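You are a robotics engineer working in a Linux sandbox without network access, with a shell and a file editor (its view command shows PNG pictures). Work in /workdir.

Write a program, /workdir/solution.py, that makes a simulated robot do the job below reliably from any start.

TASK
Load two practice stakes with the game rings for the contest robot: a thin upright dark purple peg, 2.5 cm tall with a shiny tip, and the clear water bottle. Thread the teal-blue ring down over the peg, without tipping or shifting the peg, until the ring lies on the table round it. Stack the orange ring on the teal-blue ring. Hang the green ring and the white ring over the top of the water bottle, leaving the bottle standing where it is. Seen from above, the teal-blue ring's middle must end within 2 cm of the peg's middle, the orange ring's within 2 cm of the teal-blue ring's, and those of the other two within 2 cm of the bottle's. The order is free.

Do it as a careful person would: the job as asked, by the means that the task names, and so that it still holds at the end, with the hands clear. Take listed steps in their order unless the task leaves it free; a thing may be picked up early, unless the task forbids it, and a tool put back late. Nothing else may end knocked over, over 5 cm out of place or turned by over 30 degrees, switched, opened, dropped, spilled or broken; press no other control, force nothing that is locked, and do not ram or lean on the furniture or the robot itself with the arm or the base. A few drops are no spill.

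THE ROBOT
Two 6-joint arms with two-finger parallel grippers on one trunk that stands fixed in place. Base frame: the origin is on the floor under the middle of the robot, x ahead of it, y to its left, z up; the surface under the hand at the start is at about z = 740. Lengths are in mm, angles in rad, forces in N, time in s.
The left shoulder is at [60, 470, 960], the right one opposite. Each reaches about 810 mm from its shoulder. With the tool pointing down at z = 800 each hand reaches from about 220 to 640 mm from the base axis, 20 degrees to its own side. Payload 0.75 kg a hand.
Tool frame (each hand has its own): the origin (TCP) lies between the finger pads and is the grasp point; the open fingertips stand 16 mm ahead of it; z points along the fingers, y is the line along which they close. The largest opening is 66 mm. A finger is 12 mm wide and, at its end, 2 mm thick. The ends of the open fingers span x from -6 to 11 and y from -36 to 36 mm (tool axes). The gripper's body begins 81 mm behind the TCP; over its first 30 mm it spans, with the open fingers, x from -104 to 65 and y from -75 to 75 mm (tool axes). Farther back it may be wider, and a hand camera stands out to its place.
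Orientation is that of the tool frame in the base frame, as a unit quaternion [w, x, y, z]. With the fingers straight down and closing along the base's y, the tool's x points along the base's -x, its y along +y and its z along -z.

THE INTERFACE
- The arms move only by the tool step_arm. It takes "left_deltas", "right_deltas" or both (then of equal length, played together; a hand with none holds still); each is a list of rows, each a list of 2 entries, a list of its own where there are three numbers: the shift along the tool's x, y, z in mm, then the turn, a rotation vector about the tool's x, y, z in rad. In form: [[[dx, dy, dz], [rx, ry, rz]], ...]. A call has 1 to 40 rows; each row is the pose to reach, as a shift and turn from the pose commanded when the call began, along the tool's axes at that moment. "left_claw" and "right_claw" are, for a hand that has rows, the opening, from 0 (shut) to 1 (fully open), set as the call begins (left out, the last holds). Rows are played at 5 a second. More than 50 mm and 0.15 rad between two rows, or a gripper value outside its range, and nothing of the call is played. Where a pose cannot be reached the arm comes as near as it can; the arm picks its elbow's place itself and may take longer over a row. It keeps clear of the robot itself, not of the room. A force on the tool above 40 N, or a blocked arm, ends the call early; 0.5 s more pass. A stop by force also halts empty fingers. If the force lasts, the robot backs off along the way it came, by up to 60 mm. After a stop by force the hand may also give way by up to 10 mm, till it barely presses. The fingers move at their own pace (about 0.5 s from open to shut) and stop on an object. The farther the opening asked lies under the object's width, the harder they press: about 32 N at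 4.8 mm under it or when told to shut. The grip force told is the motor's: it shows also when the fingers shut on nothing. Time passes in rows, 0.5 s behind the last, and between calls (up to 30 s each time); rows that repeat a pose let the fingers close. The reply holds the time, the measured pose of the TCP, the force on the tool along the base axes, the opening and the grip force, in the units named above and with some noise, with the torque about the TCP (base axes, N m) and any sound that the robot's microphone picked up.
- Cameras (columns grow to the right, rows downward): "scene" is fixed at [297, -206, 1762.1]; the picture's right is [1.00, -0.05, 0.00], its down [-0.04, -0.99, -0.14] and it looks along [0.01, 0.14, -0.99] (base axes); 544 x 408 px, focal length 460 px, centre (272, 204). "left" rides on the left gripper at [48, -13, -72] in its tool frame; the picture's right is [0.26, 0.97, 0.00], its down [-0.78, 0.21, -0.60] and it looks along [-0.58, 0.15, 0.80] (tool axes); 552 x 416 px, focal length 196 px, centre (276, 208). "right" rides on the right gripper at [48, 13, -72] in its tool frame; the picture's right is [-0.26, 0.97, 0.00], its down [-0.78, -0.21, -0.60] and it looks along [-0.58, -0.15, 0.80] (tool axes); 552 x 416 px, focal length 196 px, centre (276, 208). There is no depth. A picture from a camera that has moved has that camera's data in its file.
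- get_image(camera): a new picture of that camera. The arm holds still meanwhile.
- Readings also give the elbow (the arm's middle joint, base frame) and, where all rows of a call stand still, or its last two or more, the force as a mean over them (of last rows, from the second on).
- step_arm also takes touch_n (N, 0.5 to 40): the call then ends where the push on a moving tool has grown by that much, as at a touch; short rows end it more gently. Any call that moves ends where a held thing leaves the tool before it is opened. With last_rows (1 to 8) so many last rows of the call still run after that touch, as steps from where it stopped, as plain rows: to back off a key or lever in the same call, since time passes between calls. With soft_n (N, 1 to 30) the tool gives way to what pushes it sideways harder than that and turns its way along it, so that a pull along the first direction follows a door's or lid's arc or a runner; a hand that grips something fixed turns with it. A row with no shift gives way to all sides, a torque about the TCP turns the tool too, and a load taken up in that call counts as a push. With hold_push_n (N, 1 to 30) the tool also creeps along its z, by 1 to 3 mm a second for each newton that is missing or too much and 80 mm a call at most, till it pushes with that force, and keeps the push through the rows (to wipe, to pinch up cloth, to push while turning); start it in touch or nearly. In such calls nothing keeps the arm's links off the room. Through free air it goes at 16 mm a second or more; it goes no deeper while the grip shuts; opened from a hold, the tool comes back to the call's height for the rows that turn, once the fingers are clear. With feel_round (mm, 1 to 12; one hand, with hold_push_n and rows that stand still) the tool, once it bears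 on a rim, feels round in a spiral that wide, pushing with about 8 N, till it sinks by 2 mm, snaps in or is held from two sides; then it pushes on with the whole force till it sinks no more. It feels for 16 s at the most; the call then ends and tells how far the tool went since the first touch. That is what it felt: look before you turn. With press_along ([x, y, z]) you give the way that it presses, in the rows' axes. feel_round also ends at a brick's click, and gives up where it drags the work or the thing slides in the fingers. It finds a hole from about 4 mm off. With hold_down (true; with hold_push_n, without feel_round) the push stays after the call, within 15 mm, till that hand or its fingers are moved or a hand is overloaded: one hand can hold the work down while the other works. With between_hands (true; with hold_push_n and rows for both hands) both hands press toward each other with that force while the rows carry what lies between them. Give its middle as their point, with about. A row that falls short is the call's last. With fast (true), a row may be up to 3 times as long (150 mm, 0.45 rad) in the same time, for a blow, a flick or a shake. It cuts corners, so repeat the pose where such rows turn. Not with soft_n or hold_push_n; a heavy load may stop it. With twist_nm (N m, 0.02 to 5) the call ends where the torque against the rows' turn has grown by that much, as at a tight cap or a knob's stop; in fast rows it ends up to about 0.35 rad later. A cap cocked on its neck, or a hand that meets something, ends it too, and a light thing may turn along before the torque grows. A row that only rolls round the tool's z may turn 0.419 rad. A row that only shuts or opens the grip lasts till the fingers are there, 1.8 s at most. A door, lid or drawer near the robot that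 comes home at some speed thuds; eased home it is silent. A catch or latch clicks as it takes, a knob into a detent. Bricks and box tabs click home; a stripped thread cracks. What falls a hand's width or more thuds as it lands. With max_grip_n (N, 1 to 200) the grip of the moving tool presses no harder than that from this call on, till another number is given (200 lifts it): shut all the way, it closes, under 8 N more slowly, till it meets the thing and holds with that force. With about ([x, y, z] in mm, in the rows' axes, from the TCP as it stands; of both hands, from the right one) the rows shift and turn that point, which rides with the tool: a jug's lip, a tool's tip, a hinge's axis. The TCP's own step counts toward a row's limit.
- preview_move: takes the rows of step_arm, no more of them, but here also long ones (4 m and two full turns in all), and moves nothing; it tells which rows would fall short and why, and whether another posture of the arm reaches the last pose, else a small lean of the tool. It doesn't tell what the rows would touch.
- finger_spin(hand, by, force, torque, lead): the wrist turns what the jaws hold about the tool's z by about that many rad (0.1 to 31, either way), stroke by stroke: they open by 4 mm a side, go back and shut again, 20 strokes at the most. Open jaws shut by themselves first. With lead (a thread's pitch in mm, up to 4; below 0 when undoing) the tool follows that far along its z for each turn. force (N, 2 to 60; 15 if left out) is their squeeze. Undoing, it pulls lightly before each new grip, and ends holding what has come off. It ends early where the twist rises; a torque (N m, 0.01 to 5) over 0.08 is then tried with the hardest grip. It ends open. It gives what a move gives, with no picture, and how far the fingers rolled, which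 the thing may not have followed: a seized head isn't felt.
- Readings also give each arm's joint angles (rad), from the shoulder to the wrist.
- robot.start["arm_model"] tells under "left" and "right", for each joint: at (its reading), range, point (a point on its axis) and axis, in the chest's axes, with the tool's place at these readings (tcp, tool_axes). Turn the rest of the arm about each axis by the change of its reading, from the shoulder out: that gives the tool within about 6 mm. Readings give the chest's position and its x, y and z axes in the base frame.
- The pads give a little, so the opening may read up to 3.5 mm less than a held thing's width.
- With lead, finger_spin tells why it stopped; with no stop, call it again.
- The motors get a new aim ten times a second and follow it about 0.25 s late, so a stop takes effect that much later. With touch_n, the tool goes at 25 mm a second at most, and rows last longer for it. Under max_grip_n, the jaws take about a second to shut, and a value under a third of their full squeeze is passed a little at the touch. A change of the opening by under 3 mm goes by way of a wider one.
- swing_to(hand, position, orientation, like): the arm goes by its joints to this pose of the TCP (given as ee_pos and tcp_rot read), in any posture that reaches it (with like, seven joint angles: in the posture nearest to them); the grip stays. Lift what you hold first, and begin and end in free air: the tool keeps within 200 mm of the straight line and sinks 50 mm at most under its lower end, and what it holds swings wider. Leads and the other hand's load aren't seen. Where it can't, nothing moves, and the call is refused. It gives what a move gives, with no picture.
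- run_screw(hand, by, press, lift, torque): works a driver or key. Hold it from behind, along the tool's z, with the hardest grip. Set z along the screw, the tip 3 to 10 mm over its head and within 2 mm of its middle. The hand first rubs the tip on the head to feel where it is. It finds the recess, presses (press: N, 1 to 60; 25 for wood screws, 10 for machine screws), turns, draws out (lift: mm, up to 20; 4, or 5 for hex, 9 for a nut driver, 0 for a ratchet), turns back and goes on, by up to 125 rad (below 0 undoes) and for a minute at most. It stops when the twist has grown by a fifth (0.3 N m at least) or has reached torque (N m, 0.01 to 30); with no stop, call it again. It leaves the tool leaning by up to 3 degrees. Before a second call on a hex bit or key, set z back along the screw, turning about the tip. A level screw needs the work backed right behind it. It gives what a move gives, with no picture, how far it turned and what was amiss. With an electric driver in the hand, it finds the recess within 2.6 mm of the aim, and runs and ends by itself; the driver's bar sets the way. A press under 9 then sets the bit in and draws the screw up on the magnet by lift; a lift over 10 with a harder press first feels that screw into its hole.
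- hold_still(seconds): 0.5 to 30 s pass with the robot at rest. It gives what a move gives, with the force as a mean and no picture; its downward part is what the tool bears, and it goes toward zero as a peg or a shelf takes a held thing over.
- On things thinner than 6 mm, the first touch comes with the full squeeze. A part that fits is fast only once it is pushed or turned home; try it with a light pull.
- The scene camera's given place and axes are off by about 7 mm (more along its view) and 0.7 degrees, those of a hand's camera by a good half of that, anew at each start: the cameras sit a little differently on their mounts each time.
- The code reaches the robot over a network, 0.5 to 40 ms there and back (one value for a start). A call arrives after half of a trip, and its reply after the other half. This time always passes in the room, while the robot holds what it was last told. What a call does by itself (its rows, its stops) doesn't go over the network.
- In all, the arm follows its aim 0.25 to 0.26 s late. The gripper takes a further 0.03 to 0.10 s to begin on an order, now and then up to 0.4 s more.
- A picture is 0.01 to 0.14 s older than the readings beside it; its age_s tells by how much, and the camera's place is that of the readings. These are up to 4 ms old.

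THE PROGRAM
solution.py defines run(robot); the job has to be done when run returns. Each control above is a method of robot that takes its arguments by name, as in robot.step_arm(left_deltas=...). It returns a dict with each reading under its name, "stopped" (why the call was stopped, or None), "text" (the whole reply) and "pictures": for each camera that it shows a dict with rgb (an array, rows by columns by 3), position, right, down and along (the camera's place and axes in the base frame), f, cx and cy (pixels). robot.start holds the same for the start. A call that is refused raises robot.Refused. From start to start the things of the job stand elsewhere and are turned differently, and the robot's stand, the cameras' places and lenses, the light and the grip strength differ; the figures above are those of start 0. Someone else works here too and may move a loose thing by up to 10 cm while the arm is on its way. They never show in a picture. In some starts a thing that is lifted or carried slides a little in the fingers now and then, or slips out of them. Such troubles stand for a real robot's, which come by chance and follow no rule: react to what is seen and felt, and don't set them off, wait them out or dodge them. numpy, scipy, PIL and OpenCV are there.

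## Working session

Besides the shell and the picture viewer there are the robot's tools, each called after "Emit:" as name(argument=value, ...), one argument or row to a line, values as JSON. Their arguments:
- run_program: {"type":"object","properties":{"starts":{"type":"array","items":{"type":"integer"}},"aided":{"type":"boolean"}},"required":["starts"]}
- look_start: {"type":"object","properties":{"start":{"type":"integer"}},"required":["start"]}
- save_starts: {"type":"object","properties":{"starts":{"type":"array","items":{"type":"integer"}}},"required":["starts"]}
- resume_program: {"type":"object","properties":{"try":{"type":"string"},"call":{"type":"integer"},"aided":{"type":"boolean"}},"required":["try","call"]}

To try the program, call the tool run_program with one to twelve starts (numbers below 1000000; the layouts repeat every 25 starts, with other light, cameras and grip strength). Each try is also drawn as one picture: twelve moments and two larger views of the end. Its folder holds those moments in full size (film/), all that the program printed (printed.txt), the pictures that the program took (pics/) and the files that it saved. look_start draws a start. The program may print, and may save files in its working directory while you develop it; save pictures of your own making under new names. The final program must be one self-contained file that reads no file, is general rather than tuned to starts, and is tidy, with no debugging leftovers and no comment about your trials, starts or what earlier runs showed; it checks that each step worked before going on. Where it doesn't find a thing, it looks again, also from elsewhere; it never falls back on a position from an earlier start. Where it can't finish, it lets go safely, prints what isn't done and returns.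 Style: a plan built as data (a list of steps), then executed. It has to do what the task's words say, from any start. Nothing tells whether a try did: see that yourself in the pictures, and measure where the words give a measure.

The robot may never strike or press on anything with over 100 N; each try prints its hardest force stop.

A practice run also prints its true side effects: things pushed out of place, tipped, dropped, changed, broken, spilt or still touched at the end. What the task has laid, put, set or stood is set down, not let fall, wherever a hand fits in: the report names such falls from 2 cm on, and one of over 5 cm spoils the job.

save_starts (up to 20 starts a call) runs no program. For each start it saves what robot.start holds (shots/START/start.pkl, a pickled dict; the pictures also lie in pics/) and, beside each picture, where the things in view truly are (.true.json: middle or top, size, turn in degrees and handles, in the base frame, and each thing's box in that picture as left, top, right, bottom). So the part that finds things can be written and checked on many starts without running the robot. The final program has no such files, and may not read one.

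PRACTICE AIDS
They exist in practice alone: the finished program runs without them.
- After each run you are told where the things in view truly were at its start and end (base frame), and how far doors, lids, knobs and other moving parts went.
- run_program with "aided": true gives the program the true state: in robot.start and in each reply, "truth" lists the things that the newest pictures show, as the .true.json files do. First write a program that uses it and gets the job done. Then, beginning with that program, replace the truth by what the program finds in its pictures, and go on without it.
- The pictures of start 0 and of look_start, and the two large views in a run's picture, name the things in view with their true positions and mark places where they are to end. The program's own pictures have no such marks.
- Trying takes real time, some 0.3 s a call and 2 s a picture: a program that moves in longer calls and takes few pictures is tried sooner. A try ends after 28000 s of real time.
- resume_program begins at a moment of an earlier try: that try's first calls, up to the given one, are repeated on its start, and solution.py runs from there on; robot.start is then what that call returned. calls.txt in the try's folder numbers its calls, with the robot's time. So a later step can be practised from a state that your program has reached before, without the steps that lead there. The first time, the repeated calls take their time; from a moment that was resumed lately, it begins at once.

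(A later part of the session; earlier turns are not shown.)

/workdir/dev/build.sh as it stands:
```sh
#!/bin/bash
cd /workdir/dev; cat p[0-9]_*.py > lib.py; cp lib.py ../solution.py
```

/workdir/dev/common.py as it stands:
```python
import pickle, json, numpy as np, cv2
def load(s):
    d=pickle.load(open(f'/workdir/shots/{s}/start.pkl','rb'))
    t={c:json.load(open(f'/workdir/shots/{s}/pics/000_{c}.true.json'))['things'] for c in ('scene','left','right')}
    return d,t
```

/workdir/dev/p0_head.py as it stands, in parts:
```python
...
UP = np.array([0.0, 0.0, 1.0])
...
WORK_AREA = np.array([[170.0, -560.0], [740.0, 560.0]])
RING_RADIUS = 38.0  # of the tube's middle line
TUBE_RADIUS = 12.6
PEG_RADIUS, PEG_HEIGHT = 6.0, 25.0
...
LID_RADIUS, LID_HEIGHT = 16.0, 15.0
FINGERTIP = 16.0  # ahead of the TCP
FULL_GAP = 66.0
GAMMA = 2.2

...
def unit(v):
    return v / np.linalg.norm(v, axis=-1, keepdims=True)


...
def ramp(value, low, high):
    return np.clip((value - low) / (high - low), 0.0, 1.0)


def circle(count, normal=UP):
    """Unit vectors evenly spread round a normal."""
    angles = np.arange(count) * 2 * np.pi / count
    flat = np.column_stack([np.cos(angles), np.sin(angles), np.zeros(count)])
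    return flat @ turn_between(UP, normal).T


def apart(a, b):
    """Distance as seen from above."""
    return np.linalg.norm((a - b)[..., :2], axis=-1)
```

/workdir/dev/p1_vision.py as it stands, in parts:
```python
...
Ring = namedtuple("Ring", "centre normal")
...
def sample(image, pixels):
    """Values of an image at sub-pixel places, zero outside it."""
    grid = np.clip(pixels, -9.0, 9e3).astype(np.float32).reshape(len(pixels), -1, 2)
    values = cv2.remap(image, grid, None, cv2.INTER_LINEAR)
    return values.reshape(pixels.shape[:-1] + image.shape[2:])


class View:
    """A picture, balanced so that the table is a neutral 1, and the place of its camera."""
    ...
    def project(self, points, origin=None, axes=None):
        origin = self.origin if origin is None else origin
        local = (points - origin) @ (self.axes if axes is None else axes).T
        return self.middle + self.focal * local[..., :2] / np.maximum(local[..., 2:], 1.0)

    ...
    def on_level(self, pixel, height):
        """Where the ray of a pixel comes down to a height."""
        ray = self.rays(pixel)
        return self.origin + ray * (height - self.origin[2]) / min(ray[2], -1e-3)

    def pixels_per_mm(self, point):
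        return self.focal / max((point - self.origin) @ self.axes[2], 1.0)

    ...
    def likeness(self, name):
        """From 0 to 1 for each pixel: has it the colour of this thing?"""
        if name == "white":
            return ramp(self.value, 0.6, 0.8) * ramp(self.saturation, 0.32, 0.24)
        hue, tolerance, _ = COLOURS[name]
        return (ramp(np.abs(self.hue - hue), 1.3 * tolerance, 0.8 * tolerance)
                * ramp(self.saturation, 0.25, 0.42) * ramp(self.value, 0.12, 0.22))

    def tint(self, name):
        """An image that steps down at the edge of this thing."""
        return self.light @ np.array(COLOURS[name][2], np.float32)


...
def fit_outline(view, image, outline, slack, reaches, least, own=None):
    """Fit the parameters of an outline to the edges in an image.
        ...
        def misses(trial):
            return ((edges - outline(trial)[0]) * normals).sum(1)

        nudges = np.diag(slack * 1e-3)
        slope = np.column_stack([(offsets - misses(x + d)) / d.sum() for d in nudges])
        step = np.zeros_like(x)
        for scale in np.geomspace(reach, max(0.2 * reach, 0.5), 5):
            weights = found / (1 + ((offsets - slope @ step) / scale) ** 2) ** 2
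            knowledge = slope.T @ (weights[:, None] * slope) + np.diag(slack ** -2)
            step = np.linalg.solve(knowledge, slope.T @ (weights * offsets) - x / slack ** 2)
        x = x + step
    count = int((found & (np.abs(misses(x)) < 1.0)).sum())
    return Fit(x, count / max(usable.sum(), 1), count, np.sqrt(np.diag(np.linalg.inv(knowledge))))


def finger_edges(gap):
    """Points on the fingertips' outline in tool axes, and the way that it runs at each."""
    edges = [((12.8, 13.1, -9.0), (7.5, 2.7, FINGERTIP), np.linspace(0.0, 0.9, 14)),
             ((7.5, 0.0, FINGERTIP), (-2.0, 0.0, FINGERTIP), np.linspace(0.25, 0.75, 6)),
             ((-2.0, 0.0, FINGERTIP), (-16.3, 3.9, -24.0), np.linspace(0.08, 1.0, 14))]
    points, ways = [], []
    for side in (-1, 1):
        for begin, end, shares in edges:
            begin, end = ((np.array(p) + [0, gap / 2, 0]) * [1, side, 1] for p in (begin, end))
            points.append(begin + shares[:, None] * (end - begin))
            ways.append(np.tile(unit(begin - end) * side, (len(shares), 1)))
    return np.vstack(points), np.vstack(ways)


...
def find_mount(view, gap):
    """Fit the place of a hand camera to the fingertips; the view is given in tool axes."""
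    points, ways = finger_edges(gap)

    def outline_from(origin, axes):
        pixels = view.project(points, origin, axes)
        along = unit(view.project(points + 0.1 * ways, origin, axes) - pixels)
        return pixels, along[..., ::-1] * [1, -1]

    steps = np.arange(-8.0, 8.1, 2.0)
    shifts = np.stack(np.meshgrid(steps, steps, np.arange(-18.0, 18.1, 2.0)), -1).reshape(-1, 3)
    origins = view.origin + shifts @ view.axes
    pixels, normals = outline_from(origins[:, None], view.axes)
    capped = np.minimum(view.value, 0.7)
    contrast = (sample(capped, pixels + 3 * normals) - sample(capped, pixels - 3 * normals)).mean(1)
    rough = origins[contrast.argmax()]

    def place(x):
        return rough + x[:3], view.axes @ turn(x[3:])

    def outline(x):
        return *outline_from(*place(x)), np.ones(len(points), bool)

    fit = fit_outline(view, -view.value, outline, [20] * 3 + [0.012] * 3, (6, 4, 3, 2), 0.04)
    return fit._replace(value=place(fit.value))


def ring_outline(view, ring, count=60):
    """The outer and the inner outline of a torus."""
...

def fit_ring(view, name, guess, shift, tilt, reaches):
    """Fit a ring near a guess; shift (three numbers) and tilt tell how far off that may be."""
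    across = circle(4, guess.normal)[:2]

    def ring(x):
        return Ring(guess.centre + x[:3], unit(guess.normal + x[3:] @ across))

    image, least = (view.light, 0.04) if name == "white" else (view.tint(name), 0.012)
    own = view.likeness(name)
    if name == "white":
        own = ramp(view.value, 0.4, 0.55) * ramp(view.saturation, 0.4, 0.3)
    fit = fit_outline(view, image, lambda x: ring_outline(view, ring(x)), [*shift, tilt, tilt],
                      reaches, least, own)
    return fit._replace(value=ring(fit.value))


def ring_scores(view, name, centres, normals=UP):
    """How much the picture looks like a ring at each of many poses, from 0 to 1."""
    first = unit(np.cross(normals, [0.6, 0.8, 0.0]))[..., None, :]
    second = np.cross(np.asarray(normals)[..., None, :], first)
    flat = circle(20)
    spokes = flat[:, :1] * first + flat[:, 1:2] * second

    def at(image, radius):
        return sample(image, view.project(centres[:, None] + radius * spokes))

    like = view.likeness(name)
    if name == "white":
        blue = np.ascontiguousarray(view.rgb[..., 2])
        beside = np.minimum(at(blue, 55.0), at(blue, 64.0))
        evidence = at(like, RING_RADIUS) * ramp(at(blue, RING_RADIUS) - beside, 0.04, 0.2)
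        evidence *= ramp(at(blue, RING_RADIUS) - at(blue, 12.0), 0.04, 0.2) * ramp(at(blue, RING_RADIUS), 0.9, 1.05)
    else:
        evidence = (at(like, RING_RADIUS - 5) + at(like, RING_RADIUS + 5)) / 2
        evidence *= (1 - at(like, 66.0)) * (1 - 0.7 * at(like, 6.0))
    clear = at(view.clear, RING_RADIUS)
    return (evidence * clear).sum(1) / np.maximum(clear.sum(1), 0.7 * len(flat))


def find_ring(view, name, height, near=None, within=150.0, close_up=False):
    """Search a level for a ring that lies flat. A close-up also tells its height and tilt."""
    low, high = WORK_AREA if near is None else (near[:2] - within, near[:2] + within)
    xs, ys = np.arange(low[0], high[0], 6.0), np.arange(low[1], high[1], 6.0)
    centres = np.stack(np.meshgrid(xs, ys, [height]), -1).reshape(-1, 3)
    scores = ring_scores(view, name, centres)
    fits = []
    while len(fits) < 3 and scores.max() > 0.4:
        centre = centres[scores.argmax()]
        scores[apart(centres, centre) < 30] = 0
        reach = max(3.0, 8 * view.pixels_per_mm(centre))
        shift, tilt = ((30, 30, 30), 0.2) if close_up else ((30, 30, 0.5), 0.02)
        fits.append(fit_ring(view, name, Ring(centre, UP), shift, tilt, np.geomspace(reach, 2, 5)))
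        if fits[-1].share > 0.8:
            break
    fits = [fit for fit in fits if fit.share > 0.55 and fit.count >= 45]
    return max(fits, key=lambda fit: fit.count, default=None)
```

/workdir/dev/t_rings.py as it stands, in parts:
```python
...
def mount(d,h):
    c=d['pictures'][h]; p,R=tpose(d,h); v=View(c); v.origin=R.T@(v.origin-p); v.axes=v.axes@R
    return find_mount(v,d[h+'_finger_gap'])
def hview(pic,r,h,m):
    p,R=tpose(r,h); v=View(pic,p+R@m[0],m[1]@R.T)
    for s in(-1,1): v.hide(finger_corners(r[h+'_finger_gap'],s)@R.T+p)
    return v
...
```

```bash
cd /workdir/dev; sed -i 's/^RING_RADIUS = 38.0/RING_RADIUS = 38.1/; s/^TUBE_RADIUS = 12.6/TUBE_RADIUS = 12.7/; s/^GAMMA = 2.2/GAMMA = 1.6/' p0_head.py
python3 - <<'E'
s=open('p1_vision.py').read()
a=s.index('def fit_ring('); b=s.index('def ring_scores(')
s=s[:a]+'''def fit_ring(view, name, guess, shift, tilt, reach):
    """Fit a ring near a guess; shift (three numbers) and tilt tell how far off that may be."""
    across = circle(4, guess.normal)[:2]

    def ring(x):
        return Ring(guess.centre + x[:3], unit(guess.normal + x[3:5] @ across))

    def outline(x):
        pixels, normals, usable = ring_outline(view, ring(x))
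        return pixels + x[5] * normals, normals, usable  # x[5]: blur makes a ring look thinner

    if name == "white":
        image, least = view.light, 0.04
        own = ramp(view.value, 0.4, 0.55) * ramp(view.saturation, 0.4, 0.3)
    else:
        image, least, own = view.tint(name), 0.015, view.likeness(name)
    scale = view.pixels_per_mm(guess.centre)
    reaches = np.geomspace(max(3.0, reach * scale), max(2.0, 1.5 * scale), 6)
    fit = fit_outline(view, image, outline, [*shift, tilt, tilt, 0.3], reaches, least, own)
    return fit._replace(value=ring(fit.value))


'''+s[b:]
s=s.replace('''        reach = max(3.0, 8 * view.pixels_per_mm(centre))
''','').replace("shift, tilt, np.geomspace(reach, 2, 5)))","shift, tilt, 9.0))")
s=s.replace("(np.abs(misses(x)) < 1.0)","(np.abs(misses(x)) < 0.5 * reaches[-1])")
s=s.replace('''((12.8, 13.1, -9.0), (7.5, 2.7, FINGERTIP)''','''((12.8, 13.0, -9.0), (7.5, 2.6, FINGERTIP)''').replace("fit_outline(view, -view.value, outline","fit_outline(view, -view.light.max(2), outline")
s+='''

def blobs(mask):
    """Area and middle pixel of each connected patch."""
    _, _, stats, middles = cv2.connectedComponentsWithStats(mask.astype(np.uint8))
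    return zip(stats[1:, cv2.CC_STAT_AREA], middles[1:])


def in_play(point, near=None, within=np.inf):
    inside = np.all((WORK_AREA[0] < point[:2]) & (point[:2] < WORK_AREA[1]))
    return inside and (near is None or apart(point, near) < within)


def rims(centre, *radius_and_height):
    """Points on level circles round a vertical axis."""
    return np.vstack([centre + radius * circle(90) + height * UP for radius, height in radius_and_height])


def hull_of(view, points):
    return cv2.convexHull(view.project(points).astype(np.float32))


def lid_points(top):
    return rims(top, (LID_RADIUS - 1.2, 0.0), (LID_RADIUS, -1.2), (LID_RADIUS, -LID_HEIGHT))


def fit_lid(view, guess, shift, reach):
    """Fit the middle of the lid's top near a guess."""
    normals = circle(48)[:, :2]
    points = lid_points(guess)

    def outline(x):
        pixels = view.project(points + x)
        return pixels[(normals @ pixels.T).argmax(1)], normals, np.ones(len(normals), bool)

    scale = view.pixels_per_mm(guess)
    reaches = np.geomspace(max(3.0, reach * scale), max(2.0, 1.5 * scale), 5)
    fit = fit_outline(view, view.tint("lid"), outline, shift, reaches, 0.04, view.likeness("lid"))
    return fit._replace(value=guess + fit.value)


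def find_lid(view, height, near=None, within=150.0, close_up=False):
    """Search for the bottle's lid with its top at about this height."""
    fits = []
    for area, pixel in blobs(view.likeness("lid") * view.clear > 0.5):
        top = view.on_level(pixel, height - LID_HEIGHT / 2) + UP * LID_HEIGHT / 2
        if area >= 25 and in_play(top, near, within):
            if 0.4 < area / max(cv2.contourArea(hull_of(view, lid_points(top))), 1.0) < 1.7:
                fits.append(fit_lid(view, top, (30, 30, 15 if close_up else 0.5), 7.0))
    fits = [fit for fit in fits if fit.share > 0.7 and fit.count >= 22]
    return max(fits, key=lambda fit: fit.count, default=None)


def find_pegs(view, table, near=None, within=150.0):
    """Small dark patches that stand out alone, as (score, foot), the likeliest first."""
    found = []
    purple = (view.rgb[..., 0] + view.rgb[..., 2]) / 2 - view.rgb[..., 1]
    for limit in (0.6, 0.42, 0.28):
        for area, pixel in blobs((view.value < limit) & (view.clear > 0.5)):
            foot = view.on_level(pixel, table + 0.4 * PEG_HEIGHT) - 0.4 * PEG_HEIGHT * UP
            if area < 4 or not in_play(foot, near, within):
                continue
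            hull = hull_of(view, rims(foot, (PEG_RADIUS, 0), (PEG_RADIUS, 12), (4, PEG_HEIGHT - 3)))
            size = area / max(cv2.contourArea(hull), 1.0)
            if not 0.3 < size < 1.7:
                continue
            scale = view.pixels_per_mm(foot)
            ways = circle(24)[:, :2]
            edge = hull[(ways @ hull[:, 0].T).argmax(1), 0]
            body, around = pixel + 0.55 * (edge - pixel), edge + (1.5 + 4 * scale) * ways
            around = around[sample(view.clear, around) > 0.9]
            if len(around) < 12:
                continue
            dark = np.percentile(sample(view.value, body), 35)
            contrast = 1 - dark / max(np.percentile(sample(view.value, around), 25), 1e-3)
            hue = np.percentile(sample(purple, body), 75)
            score = contrast * (0.5 + 0.5 * ramp(hue, 0.005, 0.03)) * (1 - 0.3 * abs(np.log(size)))
            found.append((score, foot))
    found.sort(key=lambda item: -item[0])
    return [item for k, item in enumerate(found)
            if all(apart(item[1], other[1]) > 15 for other in found[:k])]
'''
open('p1_vision.py','w').write(s)
E
./build.sh; cat > t_peg.py <<'E'
from t_rings import *
t0=time.time()
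for s in range(40):
    d,t=load(s); line=f'{s:2d}'
    al=[x for c in load(s%25)[1].values() for x in c]+[x for c in t.values() for x in c]
    peg=[x['centre'] for x in al if x['name'][:4]=='step']; peg=np.array(peg[0]) if peg else np.array([517,-32,752])
    lid=np.array([x['centre'] for x in al if x['name']=='lid'][0])
    for c in('scene','left','right'):
        v=View(d['pictures'][c]) if c=='scene' else hview(d['pictures'][c],d,c,mount(d,c).value)
        f=find_lid(v,956); vis=lambda n:'*' if any(x['name'][:3]==n and 'box' in x for x in t[c]) else ' '
        line+=f' | {vis("lid")}'+('   -   ' if f is None else f'{apart(f.value,lid):3.0f}/{f.share:.1f}')
        P=find_pegs(v,740)[:2]
        line+=f' {vis("ste")}'+' '.join(f'{apart(p,peg):3.0f}/{sc:.2f}' for sc,p in P).ljust(17)
    print(line)
print(time.time()-t0)
E
python3 t_peg.py
```

```text
 0 | *  6/1.0 *  4/0.30 408/0.29 |     -    *188/0.39 444/0.34 | *  8/0.8 * 19/0.49 132/0.34
 1 | * 15/0.8   13/0.22 225/0.18 |     -     320/0.36 321/0.24 | * 44/0.7  295/0.28 530/0.20
 2 | * 17/0.9   14/0.22 446/0.18 |     -    * 24/0.39 305/0.26 | * 23/1.0  372/0.29 260/0.18
 3 | * 10/0.9   10/0.21 143/0.19 |     -    *  7/0.64 364/0.28 | * 24/0.8  426/0.30 631/0.18
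 4 | *   -    *  9/0.82 291/0.42 |     -    *346/0.32 368/0.30 | *   -     440/0.30 296/0.26
 5 | * 10/1.0  563/0.36  13/0.36 |     -    * 38/0.37 183/0.29 |     -     573/0.08 459/0.05
 6 |     -    * 22/0.70 268/0.20 |     -     339/0.35 295/0.18 | * 20/1.0  214/0.37  86/0.22
 7 | * 11/1.0 * 14/0.54 478/0.13 |     -    * 57/0.54 271/0.40 | * 11/0.9 * 14/0.48 296/0.28
 8 | *   -    * 12/0.26  59/0.21 |     -    * 24/0.33 318/0.25 | * 36/0.9 *612/0.21 523/0.15
 9 | *   -     293/0.42  15/0.35 |     -    * 18/0.42 321/0.38 | * 19/0.9  305/0.27 621/0.19
10 | *  8/0.9 * 11/0.60 256/0.45 |     -     294/0.31 230/0.24 | * 19/0.7  494/0.24 244/0.23
11 | * 19/0.8  314/0.34 236/0.22 |     -    * 32/0.49 256/0.27 | *   -     576/0.22 237/0.21
12 | *   -     344/0.28 163/0.19 |     -     331/0.41 290/0.24 | *  5/0.9 *  7/0.50 349/0.19
13 | * 13/1.0 * 16/0.22  96/0.19 |     -    * 20/0.51 295/0.32 | *  8/1.0  383/0.33 235/0.31
14 | * 10/1.0  222/0.29  10/0.29 |     -    *318/0.48  26/0.47 | * 45/0.8  312/0.21 273/0.19
15 | * 14/0.8 *350/0.27  16/0.24 |     -    *227/0.30 177/0.20 | * 15/0.9 * 18/0.37 445/0.22
16 | * 13/0.9   16/0.36 357/0.20 |     -    * 47/0.57 284/0.46 | * 14/0.8 * 23/0.25 159/0.20
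17 | *  8/0.8 *266/0.24   5/0.22 |     -    * 17/0.62 224/0.26 | * 32/0.9  222/0.33 309/0.19
18 | *  8/0.9 * 12/0.76 132/0.40 | *   -    * 22/0.29 318/0.24 | *  6/0.9  165/0.25 422/0.21
19 | * 18/1.0  177/0.19 235/0.16 |     -     319/0.32 194/0.18 | *  8/0.9  461/0.49 342/0.33
20 | * 13/1.0   13/0.38 652/0.18 |     -    *325/0.43  29/0.24 | * 19/1.0 *329/0.32 644/0.25
21 | *  5/0.9 *221/0.36   5/0.30 |     -    * 27/0.40 231/0.35 | *  8/1.0 *171/0.32 497/0.24
22 | * 25/1.0   30/0.27 377/0.21 |     -    *  6/0.40 311/0.31 | *  3/0.9  215/0.25 590/0.22
23 | * 14/1.0  366/0.33 405/0.33 |     -     210/0.39 255/0.17 | * 25/0.9  411/0.15 183/0.14
24 | *   -    *260/0.31  11/0.27 |     -    *452/0.29 301/0.27 | * 29/0.7  410/0.31 548/0.27
25 | * 12/1.0  168/0.36 204/0.34 |     -    *189/0.43  13/0.34 | *  4/0.8 * 18/0.57 566/0.22
26 | * 14/1.0 *348/0.23 201/0.20 |     -     223/0.18 207/0.13 | * 64/0.9 * 26/0.53 345/0.32
27 | *  0/0.9    4/0.42 298/0.32 |     -    * 27/0.52 308/0.38 | * 27/0.9  379/0.31 485/0.29
28 | *  7/0.8 *  8/0.39 274/0.32 |     -    *  6/0.59 362/0.34 | * 26/0.8  430/0.36 256/0.28
29 | * 14/1.0 *274/0.35 573/0.29 |     -    *494/0.44  22/0.40 | *  1/1.0  233/0.30 434/0.18
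30 | * 16/0.9  236/0.38  14/0.25 |     -    * 40/0.43 594/0.30 | * 19/0.9 * 25/0.53 164/0.27
31 | *  9/0.9  153/0.26 211/0.14 |     -    * 26/0.46 228/0.18 | * 20/0.9  207/0.20 577/0.18
32 | * 23/1.0 * 24/0.61 217/0.18 |     -    * 56/0.35 219/0.25 | *  8/1.0 * 12/0.46 148/0.30
33 | * 17/1.0 * 20/0.50 244/0.23 |     -    * 21/0.48 227/0.35 | * 34/0.9  619/0.21 507/0.14
34 | *  6/0.8 *  8/0.39 330/0.37 |     -    * 21/0.38 140/0.18 | * 19/0.9  305/0.24 613/0.16
35 | * 11/1.0 * 11/0.72 248/0.43 | *   -    *  4/0.49 299/0.37 | * 15/0.7  240/0.22 473/0.21
36 | * 12/0.7 *  9/0.36 274/0.23 |     -    * 39/0.50 271/0.26 | *   -     237/0.23 580/0.19
37 | *   -    *440/0.40   2/0.38 |     -     329/0.36 360/0.32 | *  5/0.9 * 11/0.63 283/0.31
38 | *  4/0.9 *698/0.23   4/0.23 |     -    *219/0.39  18/0.38 | *  7/0.9  400/0.32 183/0.31
39 | *  5/1.0  107/0.36   6/0.27 |     -    * 27/0.56 316/0.39 | * 45/0.9  323/0.21 579/0.18
11.323137283325195
```

```bash
cd /workdir/dev; python3 - <<'E'
s=open('p1_vision.py').read()
a=s.index('            body, around = '); b=s.index('            found.append((score, foot))')
s=s[:a]+'''            body = pixel + 0.55 * (edge - pixel)
            around = np.vstack([edge + (1.5 + mm * scale) * ways for mm in (3, 8, 14)])
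            around = around[sample(view.clear, around) > 0.9]
            if len(around) < 36:
                continue
            dark = np.percentile(sample(view.value, body), 35)
            dim, usual = np.percentile(sample(view.value, around), (6, 60))
            contrast = (dim - dark) / max(usual, 0.8)
            hue = np.percentile(sample(purple, body), 75)
            score = contrast * (0.6 + 0.4 * ramp(hue, 0.005, 0.03)) * (1 - 0.3 * abs(np.log(size)))
'''+s[b:]
open('p1_vision.py','w').write(s)
E
./build.sh; python3 t_peg.py
```

```text
 0 | *  6/1.0 *  4/0.23 408/0.14 |     -    *444/0.32  12/0.20 | *  8/0.8 * 19/0.30 132/0.16
 1 | * 15/0.8   13/0.21 378/0.07 |     -     320/0.29 321/0.16 | * 44/0.7  295/0.08 530/0.07
 2 | * 17/0.9   14/0.22 446/0.16 |     -    * 24/0.33 305/0.09 | * 23/1.0  372/0.16 260/0.14
 3 | * 10/0.9   10/0.18 143/0.10 |     -    *  7/0.59 451/0.15 | * 24/0.8  426/0.18 543/0.08
 4 | *   -    *  9/0.65 336/0.07 |     -    * 20/0.19 368/0.18 | *   -     438/0.15 609/0.10
 5 | * 10/1.0  563/0.33  13/0.32 |     -    * 38/0.32 183/0.09 |     -     459/0.02 573/0.02
 6 |     -    * 22/0.67 110/0.04 |     -     339/0.37 114/0.07 | * 20/1.0  214/0.12 277/0.09
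 7 | * 11/1.0 * 14/0.51 305/0.05 |     -    * 57/0.46 271/0.31 | * 11/0.9 * 14/0.43 539/0.24
 8 | *   -    * 12/0.21  59/0.12 |     -    * 24/0.29 318/0.20 | * 36/0.9 *612/0.09 138/0.05
 9 | *   -      15/0.28 487/0.15 |     -    * 18/0.31 349/0.22 | * 19/0.9  621/0.10 228/0.05
10 | *  8/0.9 * 11/0.51 446/0.32 |     -      78/0.07 105/0.06 | * 19/0.7  589/0.09 244/0.08
11 | * 19/0.8   22/0.14  82/0.11 |     -    * 32/0.43 256/0.16 | *   -     576/0.10 303/0.06
12 | *   -     344/0.16   3/0.12 |     -     331/0.11 154/0.10 | *  5/0.9 *  7/0.46 191/0.05
13 | * 13/1.0 * 16/0.17  96/0.10 |     -    * 20/0.42 295/0.19 | *  8/1.0  383/0.18 235/0.12
14 | * 10/1.0   10/0.27 277/0.16 |     -    *318/0.44  26/0.41 | * 45/0.8  312/0.09 273/0.05
15 | * 14/0.8 * 16/0.24 350/0.16 |     -    *227/0.28 199/0.21 | * 15/0.9 * 18/0.35 368/0.08
16 | * 13/0.9   16/0.34 331/0.10 |     -    * 47/0.49 284/0.45 | * 14/0.8 * 23/0.22 441/0.12
17 | *  8/0.8 *  5/0.21 145/0.12 |     -    * 17/0.53 224/0.14 | * 32/0.9  222/0.12 574/0.10
18 | *  8/0.9 * 12/0.54 166/0.09 | *   -    * 22/0.26 425/0.12 | *  6/0.9  422/0.13 165/0.13
19 | * 18/1.0  177/0.10 235/0.08 |     -     319/0.07 209/0.06 | *  8/0.9  342/0.13 378/0.07
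20 | * 13/1.0   13/0.36 308/0.05 |     -    * 29/0.23 221/0.08 | * 19/1.0 *329/0.18 499/0.12
21 | *  5/0.9 *  5/0.15 221/0.12 |     -    *231/0.18  27/0.15 | *  8/1.0 *576/0.17 171/0.13
22 | * 25/1.0   30/0.25 217/0.09 |     -    *  6/0.37 311/0.32 | *  3/0.9  590/0.12 215/0.03
23 | * 14/1.0  366/0.15 405/0.15 |     -     210/0.13 216/0.06 | * 25/0.9  183/0.05 221/0.04
24 | *   -    * 11/0.23 260/0.13 |     -    * 10/0.24 452/0.13 | * 29/0.7  548/0.18 410/0.17
25 | * 12/1.0   13/0.14 424/0.11 |     -    * 13/0.25 189/0.17 | *  4/0.8 * 18/0.36 566/0.11
26 | * 14/1.0 * 16/0.18 348/0.08 |     -     223/0.05 179/0.01 | * 64/0.9 * 26/0.48 273/0.17
27 | *  0/0.9    4/0.34 298/0.14 |     -    * 27/0.45 308/0.10 | * 27/0.9  485/0.17 379/0.15
28 | *  7/0.8 *  8/0.34 139/0.11 |     -    *  6/0.54 362/0.21 | * 26/0.8  430/0.20 546/0.15
29 | * 14/1.0 * 12/0.23 274/0.18 |     -    *494/0.34  22/0.32 | *  1/1.0  434/0.11 400/0.08
30 | * 16/0.9   14/0.23 232/0.11 |     -    * 40/0.34 487/0.17 | * 19/0.9 * 25/0.44 245/0.06
31 | *  9/0.9  153/0.06 559/0.06 |     -    * 26/0.44 303/0.07 | * 20/0.9  577/0.10 277/0.07
32 | * 23/1.0 * 24/0.55 206/0.12 |     -    * 56/0.31 219/0.10 | *  8/1.0 * 12/0.41 401/0.13
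33 | * 17/1.0 * 20/0.38  82/0.12 |     -    * 21/0.42 227/0.13 | * 34/0.9  619/0.14 223/0.08
34 | *  6/0.8 *  8/0.28 330/0.17 |     -    * 21/0.27 297/0.11 | * 19/0.9  422/0.13 613/0.08
35 | * 11/1.0 * 11/0.66 248/0.17 | *   -    *  4/0.44 394/0.22 | * 15/0.7  240/0.13 473/0.09
36 | * 12/0.7 *  9/0.32 112/0.10 |     -    * 39/0.48 271/0.09 | *   -     178/0.12 237/0.09
37 | *   -    *  2/0.31 440/0.19 |     -     329/0.15 245/0.12 | *  5/0.9 * 11/0.57 363/0.15
38 | *  4/0.9 *  4/0.20 108/0.13 |     -    * 18/0.31 219/0.09 | *  7/0.9  400/0.19 527/0.13
39 | *  5/1.0    6/0.25 107/0.13 |     -    * 27/0.48 316/0.35 | * 45/0.9  579/0.11 323/0.08
10.215038061141968
```

```bash
cd /workdir/dev; cat > kin.py <<'E'
import numpy as np
from scipy.spatial.transform import Rotation
SH={'left':np.array([60,470,960.]),'right':np.array([60,-470,960.])}
UPPER=np.hypot(300,60); CR=np.arctan2(60,300); FORE=300.; HAND=200.
def fk(h,q):
    az,a,b,c,d,e=q
    u=np.array([np.cos(az),np.sin(az),0]); Z=np.array([0,0,1.])
    R=(Rotation.from_euler('ZY',[az,a+b])*Rotation.from_euler('ZYZ',[c,d,e])).as_matrix()
    w=SH[h]+UPPER*(np.sin(a+CR)*u+np.cos(a+CR)*Z)+FORE*(np.sin(a+b)*u+np.cos(a+b)*Z)
    return w+HAND*R[:,2],R
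def ik(h,p,R):
    w=p-HAND*R[:,2]-SH[h]; az=np.arctan2(w[1],w[0]); D=np.linalg.norm(w); el=np.arctan2(np.hypot(w[0],w[1]),w[2])
    a=el-np.arccos((UPPER**2+D*D-FORE**2)/(2*UPPER*D))-CR; ab=el+np.arccos((FORE**2+D*D-UPPER**2)/(2*FORE*D))
    return np.r_[az,a,ab-a,(Rotation.from_euler('ZY',[az,ab]).inv()*Rotation.from_matrix(R)).as_euler('ZYZ')]
def pose(r,h):
    q=r[h+'_tcp_rot']; return np.array(r[h+'_ee_pos']),Rotation.from_quat([*q[1:],q[0]]).as_matrix()
def joints(r,h):
    m=-1 if h=='left' else 1
    return np.delete(r[h+'_joint angles'],2)*[m,1,1,m,1,m]
E
cat kin.py - > ../solution.py <<'E'
import pickle
def run(robot):
    rng=np.random.default_rng(1); log=[]; r=robot.start
    cmd={h:(pose(r,h)[0],np.diag([-1.,1,-1])) for h in SH}
    def go(qs):
        nonlocal r
        kw={}; n=1
        for h,q in qs.items():
            p,R=fk(h,q); p0,R0=cmd[h]
            n=max(n,int(np.ceil(np.linalg.norm(p-p0)/25)),int(np.ceil(np.abs(q-ik(h,p0,R0)).sum()/.12)))
        for h,q in qs.items():
            p0,R0=cmd[h]; q0=ik(h,p0,R0); rows=[]
            for k in range(1,n+1):
                p,R=fk(h,q0+(q-q0)*k/n); rows.append([(R0.T@(p-p0)).tolist(),Rotation.from_matrix(R0.T@R).as_rotvec().tolist()])
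            kw[h+'_deltas']=rows; cmd[h]=(p,R)
        r=robot.step_arm(**kw)
        log.append((dict(qs),{k:v for k,v in r.items() if k not in('pictures','truth')}))
    for base in ([.1,.3,1.3,0,1.2,1.4],[.2,.6,.9,.3,1.3,1.0],[0,-.1,1.9,-.3,1.0,1.4]):
        q={h:np.array(base)*([-1,1,1,-1,1,-1] if h=='left' else 1) for h in SH}
        go(q)
        for sc in (.08,.08,.08,.03,.03,.03,.01,.01,.08,.02,.02,.005):
            go({h:q[h]+rng.uniform(-1,1,6)*sc for h in SH})
    pickle.dump(log,open('log.pkl','wb'))
E
```

```text
(no output)
```

Emit:
run_program(
  starts=[7,2,20],
  aided=true,
)

```text
start 7: the program ran to its end; ended at 50 s after 39 calls; force stops 1, the hardest at 40 N; side effects: desk lamp was pushed out of place; picture: runs/004_start7/film.png
truly, at the start (base frame, mm): game ring middle [487.0, 309.0, 753.0], turned -95.0 degrees; side table top [560.0, 20.0, 740.0], turned -90.0 degrees; game ring middle [252.0, 218.0, 753.0], turned 102.0 degrees; game ring middle [420.0, -311.0, 753.0], turned 53.0 degrees; water bottle middle [507.0, -102.0, 846.0], turned -27.0 degrees; game ring middle [287.0, -101.0, 753.0], turned 18.0 degrees; stepped spacer stack middle [373.0, 68.0, 752.0], turned -90.0 degrees; lid middle [507.0, -102.0, 950.0], turned -27.0 degrees; build log middle [400.0, 480.0, 746.0], turned -90.0 degrees
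truly, at the end (base frame, mm): game ring middle [487.0, 309.0, 753.0], turned -95.0 degrees; game ring middle [252.0, 218.0, 753.0], turned 102.0 degrees; game ring middle [420.0, -311.0, 753.0], turned 53.0 degrees; water bottle middle [507.0, -102.0, 846.0], turned -27.0 degrees; game ring middle [287.0, -101.0, 753.0], turned 18.0 degrees; stepped spacer stack middle [373.0, 68.0, 752.0], turned -90.0 degrees; sponge middle [407.0, -470.0, 756.0]; conveyor button middle [489.0, -684.0, 784.0], slid to -0.0 (shut 0.0, open 2.0); claw button middle [449.0, -691.0, 784.0], slid to -0.0 (shut 0.0, open 2.0); drive stick middle [518.0, -697.0, 797.0], turned to 0.0 degrees (shut -24.0, open 24.0); controller power button middle [471.0, -698.0, 784.0], slid to -0.0 (shut 0.0, open 2.0); lift stick middle [426.0, -713.0, 797.0], turned to -0.0 degrees (shut -24.0, open 24.0); build log middle [400.0, 480.0, 746.0], turned -90.0 degrees; outlet tester middle [296.0, -491.0, 753.0], turned -60.0 degrees; game controller middle [467.0, -678.0, 759.0], turned -170.0 degrees; computer mouse middle [639.0, -426.0, 759.0], turned -28.0 degrees
truly, parts that move: surface cleaner trigger turns from 0 (shut) to 20 (open) degrees: -0 at the start, -0 to -0 on the way, -0 at the end; lift stick turns from -24 (shut) to 24 (open) degrees: -0 at the start, -0 to -0 on the way, -0 at the end; conveyor button slides from 0 (shut) to 2 (open) mm: -0 at the start, -0 to -0 on the way, -0 at the end; claw button slides from 0 (shut) to 2 (open) mm: -0 at the start, -0 to -0 on the way, -0 at the end; drive stick turns from -24 (shut) to 24 (open) degrees: 0 at the start, 0 to 0 on the way, 0 at the end; controller power button slides from 0 (shut) to 2 (open) mm: -0 at the start, -0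 to -0 on the way, -0 at the end

start 2: the program ran to its end; ended at 49 s after 39 calls; force stops 0; side effects: none; picture: runs/004_start2/film.png
truly, at the start (base frame, mm): game ring middle [469.0, 300.0, 753.0], turned -85.0 degrees; side table top [560.0, 70.0, 740.0], turned -90.0 degrees; game ring middle [275.0, 266.0, 753.0], turned -50.0 degrees; game ring middle [276.0, -302.0, 753.0], turned -98.0 degrees; water bottle middle [601.0, -182.0, 846.0], turned 35.0 degrees; game ring middle [358.0, -103.0, 753.0], turned 5.0 degrees; stepped spacer stack middle [488.0, 78.0, 752.0], turned -90.0 degrees; lid middle [601.0, -182.0, 950.0], turned 35.0 degrees
truly, at the end (base frame, mm): game ring middle [469.0, 300.0, 753.0], turned -85.0 degrees; side table top [560.0, 70.0, 740.0], turned -90.0 degrees; game ring middle [275.0, 266.0, 753.0], turned -50.0 degrees; game ring middle [276.0, -302.0, 753.0], turned -98.0 degrees; water bottle middle [601.0, -182.0, 846.0], turned 35.0 degrees; game ring middle [358.0, -103.0, 753.0], turned 5.0 degrees; stepped spacer stack middle [488.0, 78.0, 752.0], turned -90.0 degrees; claw button middle [449.0, -641.0, 784.0], slid to -0.0 (shut 0.0, open 2.0); conveyor button middle [489.0, -634.0, 784.0], slid to -0.0 (shut 0.0, open 2.0); lift stick middle [426.0, -663.0, 797.0], turned to -0.0 degrees (shut -24.0, open 24.0); drive stick middle [518.0, -647.0, 797.0], turned to 0.0 degrees (shut -24.0, open 24.0); controller power button middle [471.0, -648.0, 784.0], slid to -0.0 (shut 0.0, open 2.0); sponge middle [450.0, -450.0, 756.0]; build log middle [400.0, 530.0, 746.0], turned -90.0 degrees; game controller middle [467.0, -628.0, 759.0], turned -170.0 degrees; outlet tester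 middle [296.0, -441.0, 753.0], turned -60.0 degrees
truly, parts that move: surface cleaner trigger turns from 0 (shut) to 20 (open) degrees: -0 at the start, -0 to -0 on the way, -0 at the end; drive stick turns from -24 (shut) to 24 (open) degrees: 0 at the start, 0 to 0 on the way, 0 at the end; lift stick turns from -24 (shut) to 24 (open) degrees: -0 at the start, -0 to -0 on the way, -0 at the end; power strip switch turns from -9 (shut) to 9 (open) degrees: -9 at the start, -9 to -9 on the way, -9 at the end; claw button slides from 0 (shut) to 2 (open) mm: -0 at the start, -0 to -0 on the way, -0 at the end; conveyor button slides from 0 (shut) to 2 (open) mm: -0 at the start, -0 to -0 on the way, -0 at the end; controller power button slides from 0 (shut) to 2 (open) mm: -0 at the start, -0 to -0 on the way, -0 at the end

start 20: the program ran to its end; ended at 48 s after 39 calls; force stops 0; side effects: none; picture: runs/004_start20/film.png
truly, at the start (base frame, mm): game ring middle [467.0, 349.0, 753.0], turned 36.0 degrees; side table top [560.0, 70.0, 740.0], turned -90.0 degrees; game ring middle [309.0, 241.0, 753.0], turned -89.0 degrees; game ring middle [261.0, -321.0, 753.0], turned 105.0 degrees; water bottle middle [546.0, -268.0, 846.0], turned -105.0 degrees; game ring middle [312.0, -165.0, 753.0], turned 86.0 degrees; stepped spacer stack middle [434.0, 84.0, 752.0], turned -90.0 degrees; lid middle [546.0, -268.0, 950.0], turned -105.0 degrees
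truly, at the end (base frame, mm): game ring middle [467.0, 349.0, 753.0], turned 36.0 degrees; side table top [560.0, 70.0, 740.0], turned -90.0 degrees; game ring middle [309.0, 241.0, 753.0], turned -89.0 degrees; game ring middle [261.0, -321.0, 753.0], turned 105.0 degrees; water bottle middle [546.0, -268.0, 846.0], turned -105.0 degrees; game ring middle [312.0, -165.0, 753.0], turned 86.0 degrees; stepped spacer stack middle [434.0, 84.0, 752.0], turned -90.0 degrees; claw button middle [449.0, -641.0, 784.0], slid to -0.0 (shut 0.0, open 2.0); conveyor button middle [489.0, -634.0, 784.0], slid to -0.0 (shut 0.0, open 2.0); lift stick middle [426.0, -663.0, 797.0], turned to -0.0 degrees (shut -24.0, open 24.0); drive stick middle [518.0, -647.0, 797.0], turned to 0.0 degrees (shut -24.0, open 24.0); controller power button middle [471.0, -648.0, 784.0], slid to -0.0 (shut 0.0, open 2.0); sponge middle [450.0, -462.0, 756.0]; build log middle [400.0, 530.0, 746.0], turned -90.0 degrees; game controller middle [467.0, -628.0, 759.0], turned -170.0 degrees; lid middle [546.0, -268.0, 950.0], turned -105.0 degrees
truly, parts that move: surface cleaner trigger turns from 0 (shut) to 20 (open) degrees: -0 at the start, -0 to -0 on the way, -0 at the end; drive stick turns from -24 (shut) to 24 (open) degrees: 0 at the start, 0 to 0 on the way, 0 at the end; desk lamp switch slides from 0 (shut) to 2 (open) mm: -0 at the start, -0 to -0 on the way, -0 at the end; lift stick turns from -24 (shut) to 24 (open) degrees: -0 at the start, -0 to -0 on the way, -0 at the end; claw button slides from 0 (shut) to 2 (open) mm: -0 at the start, -0 to -0 on the way, -0 at the end; conveyor button slides from 0 (shut) to 2 (open) mm: -0 at the start, -0 to -0 on the way, -0 at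 the end; controller power button slides from 0 (shut) to 2 (open) mm: -0 at the start, -0 to -0 on the way, -0 at the end
```

View /workdir/runs/004_start7/film.png

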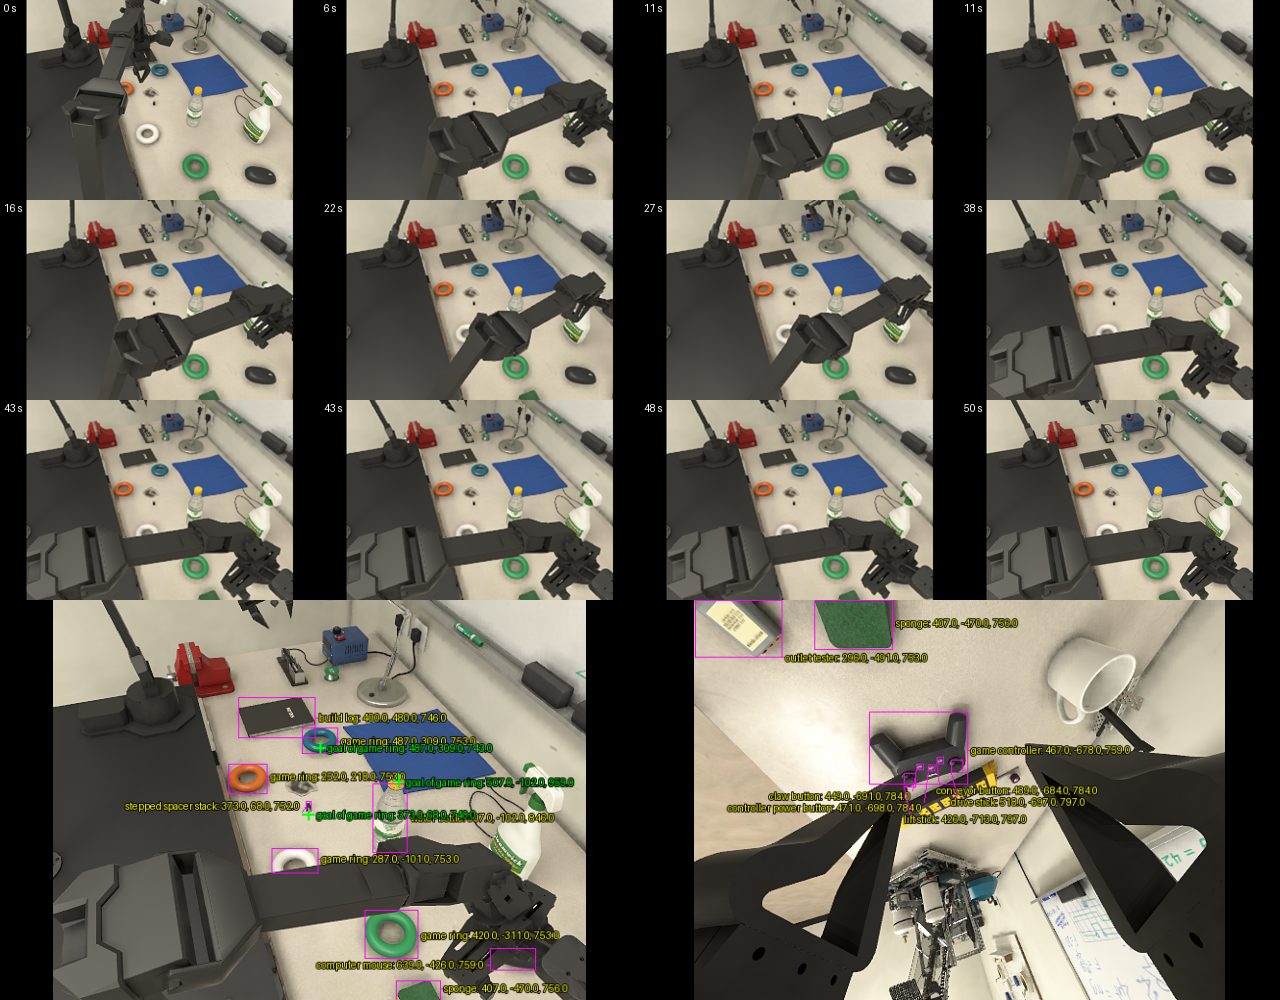

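```bash
cd /workdir/dev; ls ../runs; cat > t_band.py <<'E'
from kin import *
import pickle,glob
np.set_printoptions(precision=1,suppress=True,linewidth=200)
L=pickle.load(open('/workdir/runs/004_start7/log.pkl','rb'))
for i,(q,r) in enumerate(L):
    if r['stopped'] or i in(12,13,14): print(i,r['stopped'],r['left_ee_pos'],r['left_wrist_force'],r['right_ee_pos'])
for s in (2,20):
    L=pickle.load(open(f'/workdir/runs/004_start{s}/log.pkl','rb'))
    for h in SH:
        C=np.array([q[h] for q,r in L]); M=np.array([joints(r,h) for q,r in L]); M2=np.array([ik(h,*pose(r,h)) for q,r in L])
        print(s,h,'ik-joints',1000*(M2-M).mean(0),1000*(M2-M).std(0))
        S=1000*(C-M)[1:]; dM=1000*np.diff(M,axis=0)
        for k in range(3):
            sl=slice(13*k,13*k+12)
            up=[np.median(S[sl][dM[sl,j]>8,j]) for j in range(6)]; dn=[np.median(S[sl][dM[sl,j]<-8,j]) for j in range(6)]
            sd=[np.r_[S[sl][dM[sl,j]>8,j]-up[j],S[sl][dM[sl,j]<-8,j]-dn[j]].std() for j in range(6)]
            print('  half',(np.array(up)-dn)/2,'mid',(np.array(up)+dn)/2,'sd',np.array(sd))
E
python3 t_band.py
```

```text
003_start4
004_start2
004_start20
004_start7
2 stopped in row 3 (left hand): the force on the tool passed its limit at 40 N (the readings are from after the stop); the commanded pose is now the measured one [588.4, 419.0, 1052.0] [0.0, -1.5, 0.1] [563.6, -445.7, 1022.9]
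12 None [568.1, 441.3, 1054.7] [-11.6, 1.0, -8.2] [572.8, -413.6, 1016.8]
13 None [627.7, 323.8, 1050.4] [-27.0, 4.9, -11.4] [618.1, -294.2, 1001.9]
14 None [635.8, 329.0, 1035.5] [-14.9, 2.8, -2.0] [615.7, -239.9, 1021.2]
2 left ik-joints [-0.1 -2.4  2.   0.7 -0.2 -1.2] [0.7 1.  1.5 1.1 1.6 1.4]
  half [ 2.6 33.3  5.7  1.3  4.7  3.8] mid [ -3.7 -10.3  19.8   6.8 -15.9  -4.3] sd [ 4.6  0.   0.   3.5  5.9 15.4]
  half [ 2.  26.3  1.8  3.1  5.6  1.3] mid [ -3.1 -29.9  21.    1.9 -24.2   2.8] sd [2.5 3.4 3.5 2.8 4.7 2.7]
  half [ 1.7 18.4  7.2  3.4  5.7  1.8] mid [ -4.8  -8.6   8.1  15.1 -13.2 -15.2] sd [2.  0.  2.3 2.9 4.4 3.1]
2 right ik-joints [ 0.2 -1.9  1.9 -0.5 -0.1  0.9] [0.7 1.  1.6 1.1 1.7 1.1]
  half [ 1.7 18.   6.3  2.1  4.   4.3] mid [  6.2 -15.4  13.3 -12.3 -13.5   7.7] sd [1.5 1.7 5.5 2.3 4.2 3.6]
  half [ 2.1 24.1  7.4  3.1  3.1  5.6] mid [  2.5 -33.3  26.5  -5.7 -22.3  -4.8] sd [1.9 4.2 5.  1.3 1.5 2.8]
  half [ 1.6 16.9  5.6  3.1  3.4  2.1] mid [  3.7 -11.3   5.4 -15.1  -8.7  10. ] sd [0.9 2.8 2.7 3.2 4.  4. ]
20 left ik-joints [-0.2 -2.2  1.8  1.1 -0.1 -1.6] [0.8 0.8 1.5 1.1 1.3 1.3]
  half [ 3.5 27.3  6.5  2.6  7.6  4.5] mid [ -2.1 -11.2   7.5   6.1 -12.   -3. ] sd [ 4.  17.1  7.8  3.8  3.5 13.3]
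  half [ 3.  27.6  6.3  2.7  3.9  6.1] mid [  0.3 -29.7  15.9   3.3 -14.5   2. ] sd [1.7 2.3 7.5 2.1 3.6 2.6]
  half [ 2.3 18.9  6.2  2.6  7.2  3.8] mid [ -4.1 -13.1   5.   13.2  -8.8 -10. ] sd [1.2 0.  3.1 3.1 3.2 3.1]
20 right ik-joints [ 0.1 -1.8  1.5 -1.   0.2  1.3] [0.8 0.8 1.4 1.2 1.5 1.6]
  half [ 4.3 22.4  7.   3.8  5.3  3.1] mid [  5.3 -25.1   7.9 -11.6 -14.7   6.4] sd [2.4 0.  5.4 2.8 4.6 4. ]
  half [ 2.8 23.8  2.2  4.3  3.2  3.1] mid [  5.3 -23.5  12.8  -7.  -16.8   0.8] sd [1.5 0.6 4.7 1.6 2.4 2.4]
  half [ 4.  15.4  8.7  4.4  3.2  4.3] mid [  6.1 -12.8   7.3 -18.3 -10.9  13.7] sd [1.2 2.4 1.9 3.6 2.8 2.8]
```

```bash
cd /workdir/dev; python3 - <<'E'
from common import *
def proj(c,P):
    q=(np.array(P,float)-c['position'])@np.array([c['right'],c['down'],c['along']]).T
    return q[...,:2]/q[...,2:]*c['f']+[c['cx']-.5,c['cy']-.5]
ims=[];used=[]
for s in range(40):
    d,t=load(s); c=d['pictures']['scene']
    tab=[x['top'] for x in load(s%25+25 if s%25<15 else s)[1]['scene'] if x['name']=='side table'][0]
    off=np.array([tab[0]-560,tab[1]-20,0])
    P=np.array([650,480,1130])+off
    u=proj(c,P)
    if -40<u[0]<584 and -40<u[1]<448 and len(ims)<6:
        im=c['rgb'].copy(); used.append((s,off[:2].tolist(),c['position'].tolist()))
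        for z,col in((1050,(255,0,0)),(1150,(0,255,0))):
            a=np.linspace(0,6.3,40); Q=np.c_[650+60*np.cos(a),480+60*np.sin(a),z+0*a]+off
            cv2.polylines(im,[np.round(proj(c,Q)).astype(np.int32)],False,col,1)
        ims.append(im)
print(used)
ims=(ims+ims)[:6]
cv2.imwrite('h.png',np.vstack([np.hstack(ims[:3]),np.hstack(ims[3:])])[...,::-1])
E
```

```text
[(2, [0.0, 50.0], [767.9, 166.6, 2074.2]), (6, [50.0, 0.0], [-159.8, -516.9, 1418.0]), (7, [0.0, 0.0], [155.4, -647.8, 1539.8]), (12, [0.0, 0.0], [440.7, -217.3, 1703.4]), (22, [50.0, 0.0], [359.3, -308.5, 2065.5]), (23, [50.0, 0.0], [473.8, -225.9, 2108.2])]
```

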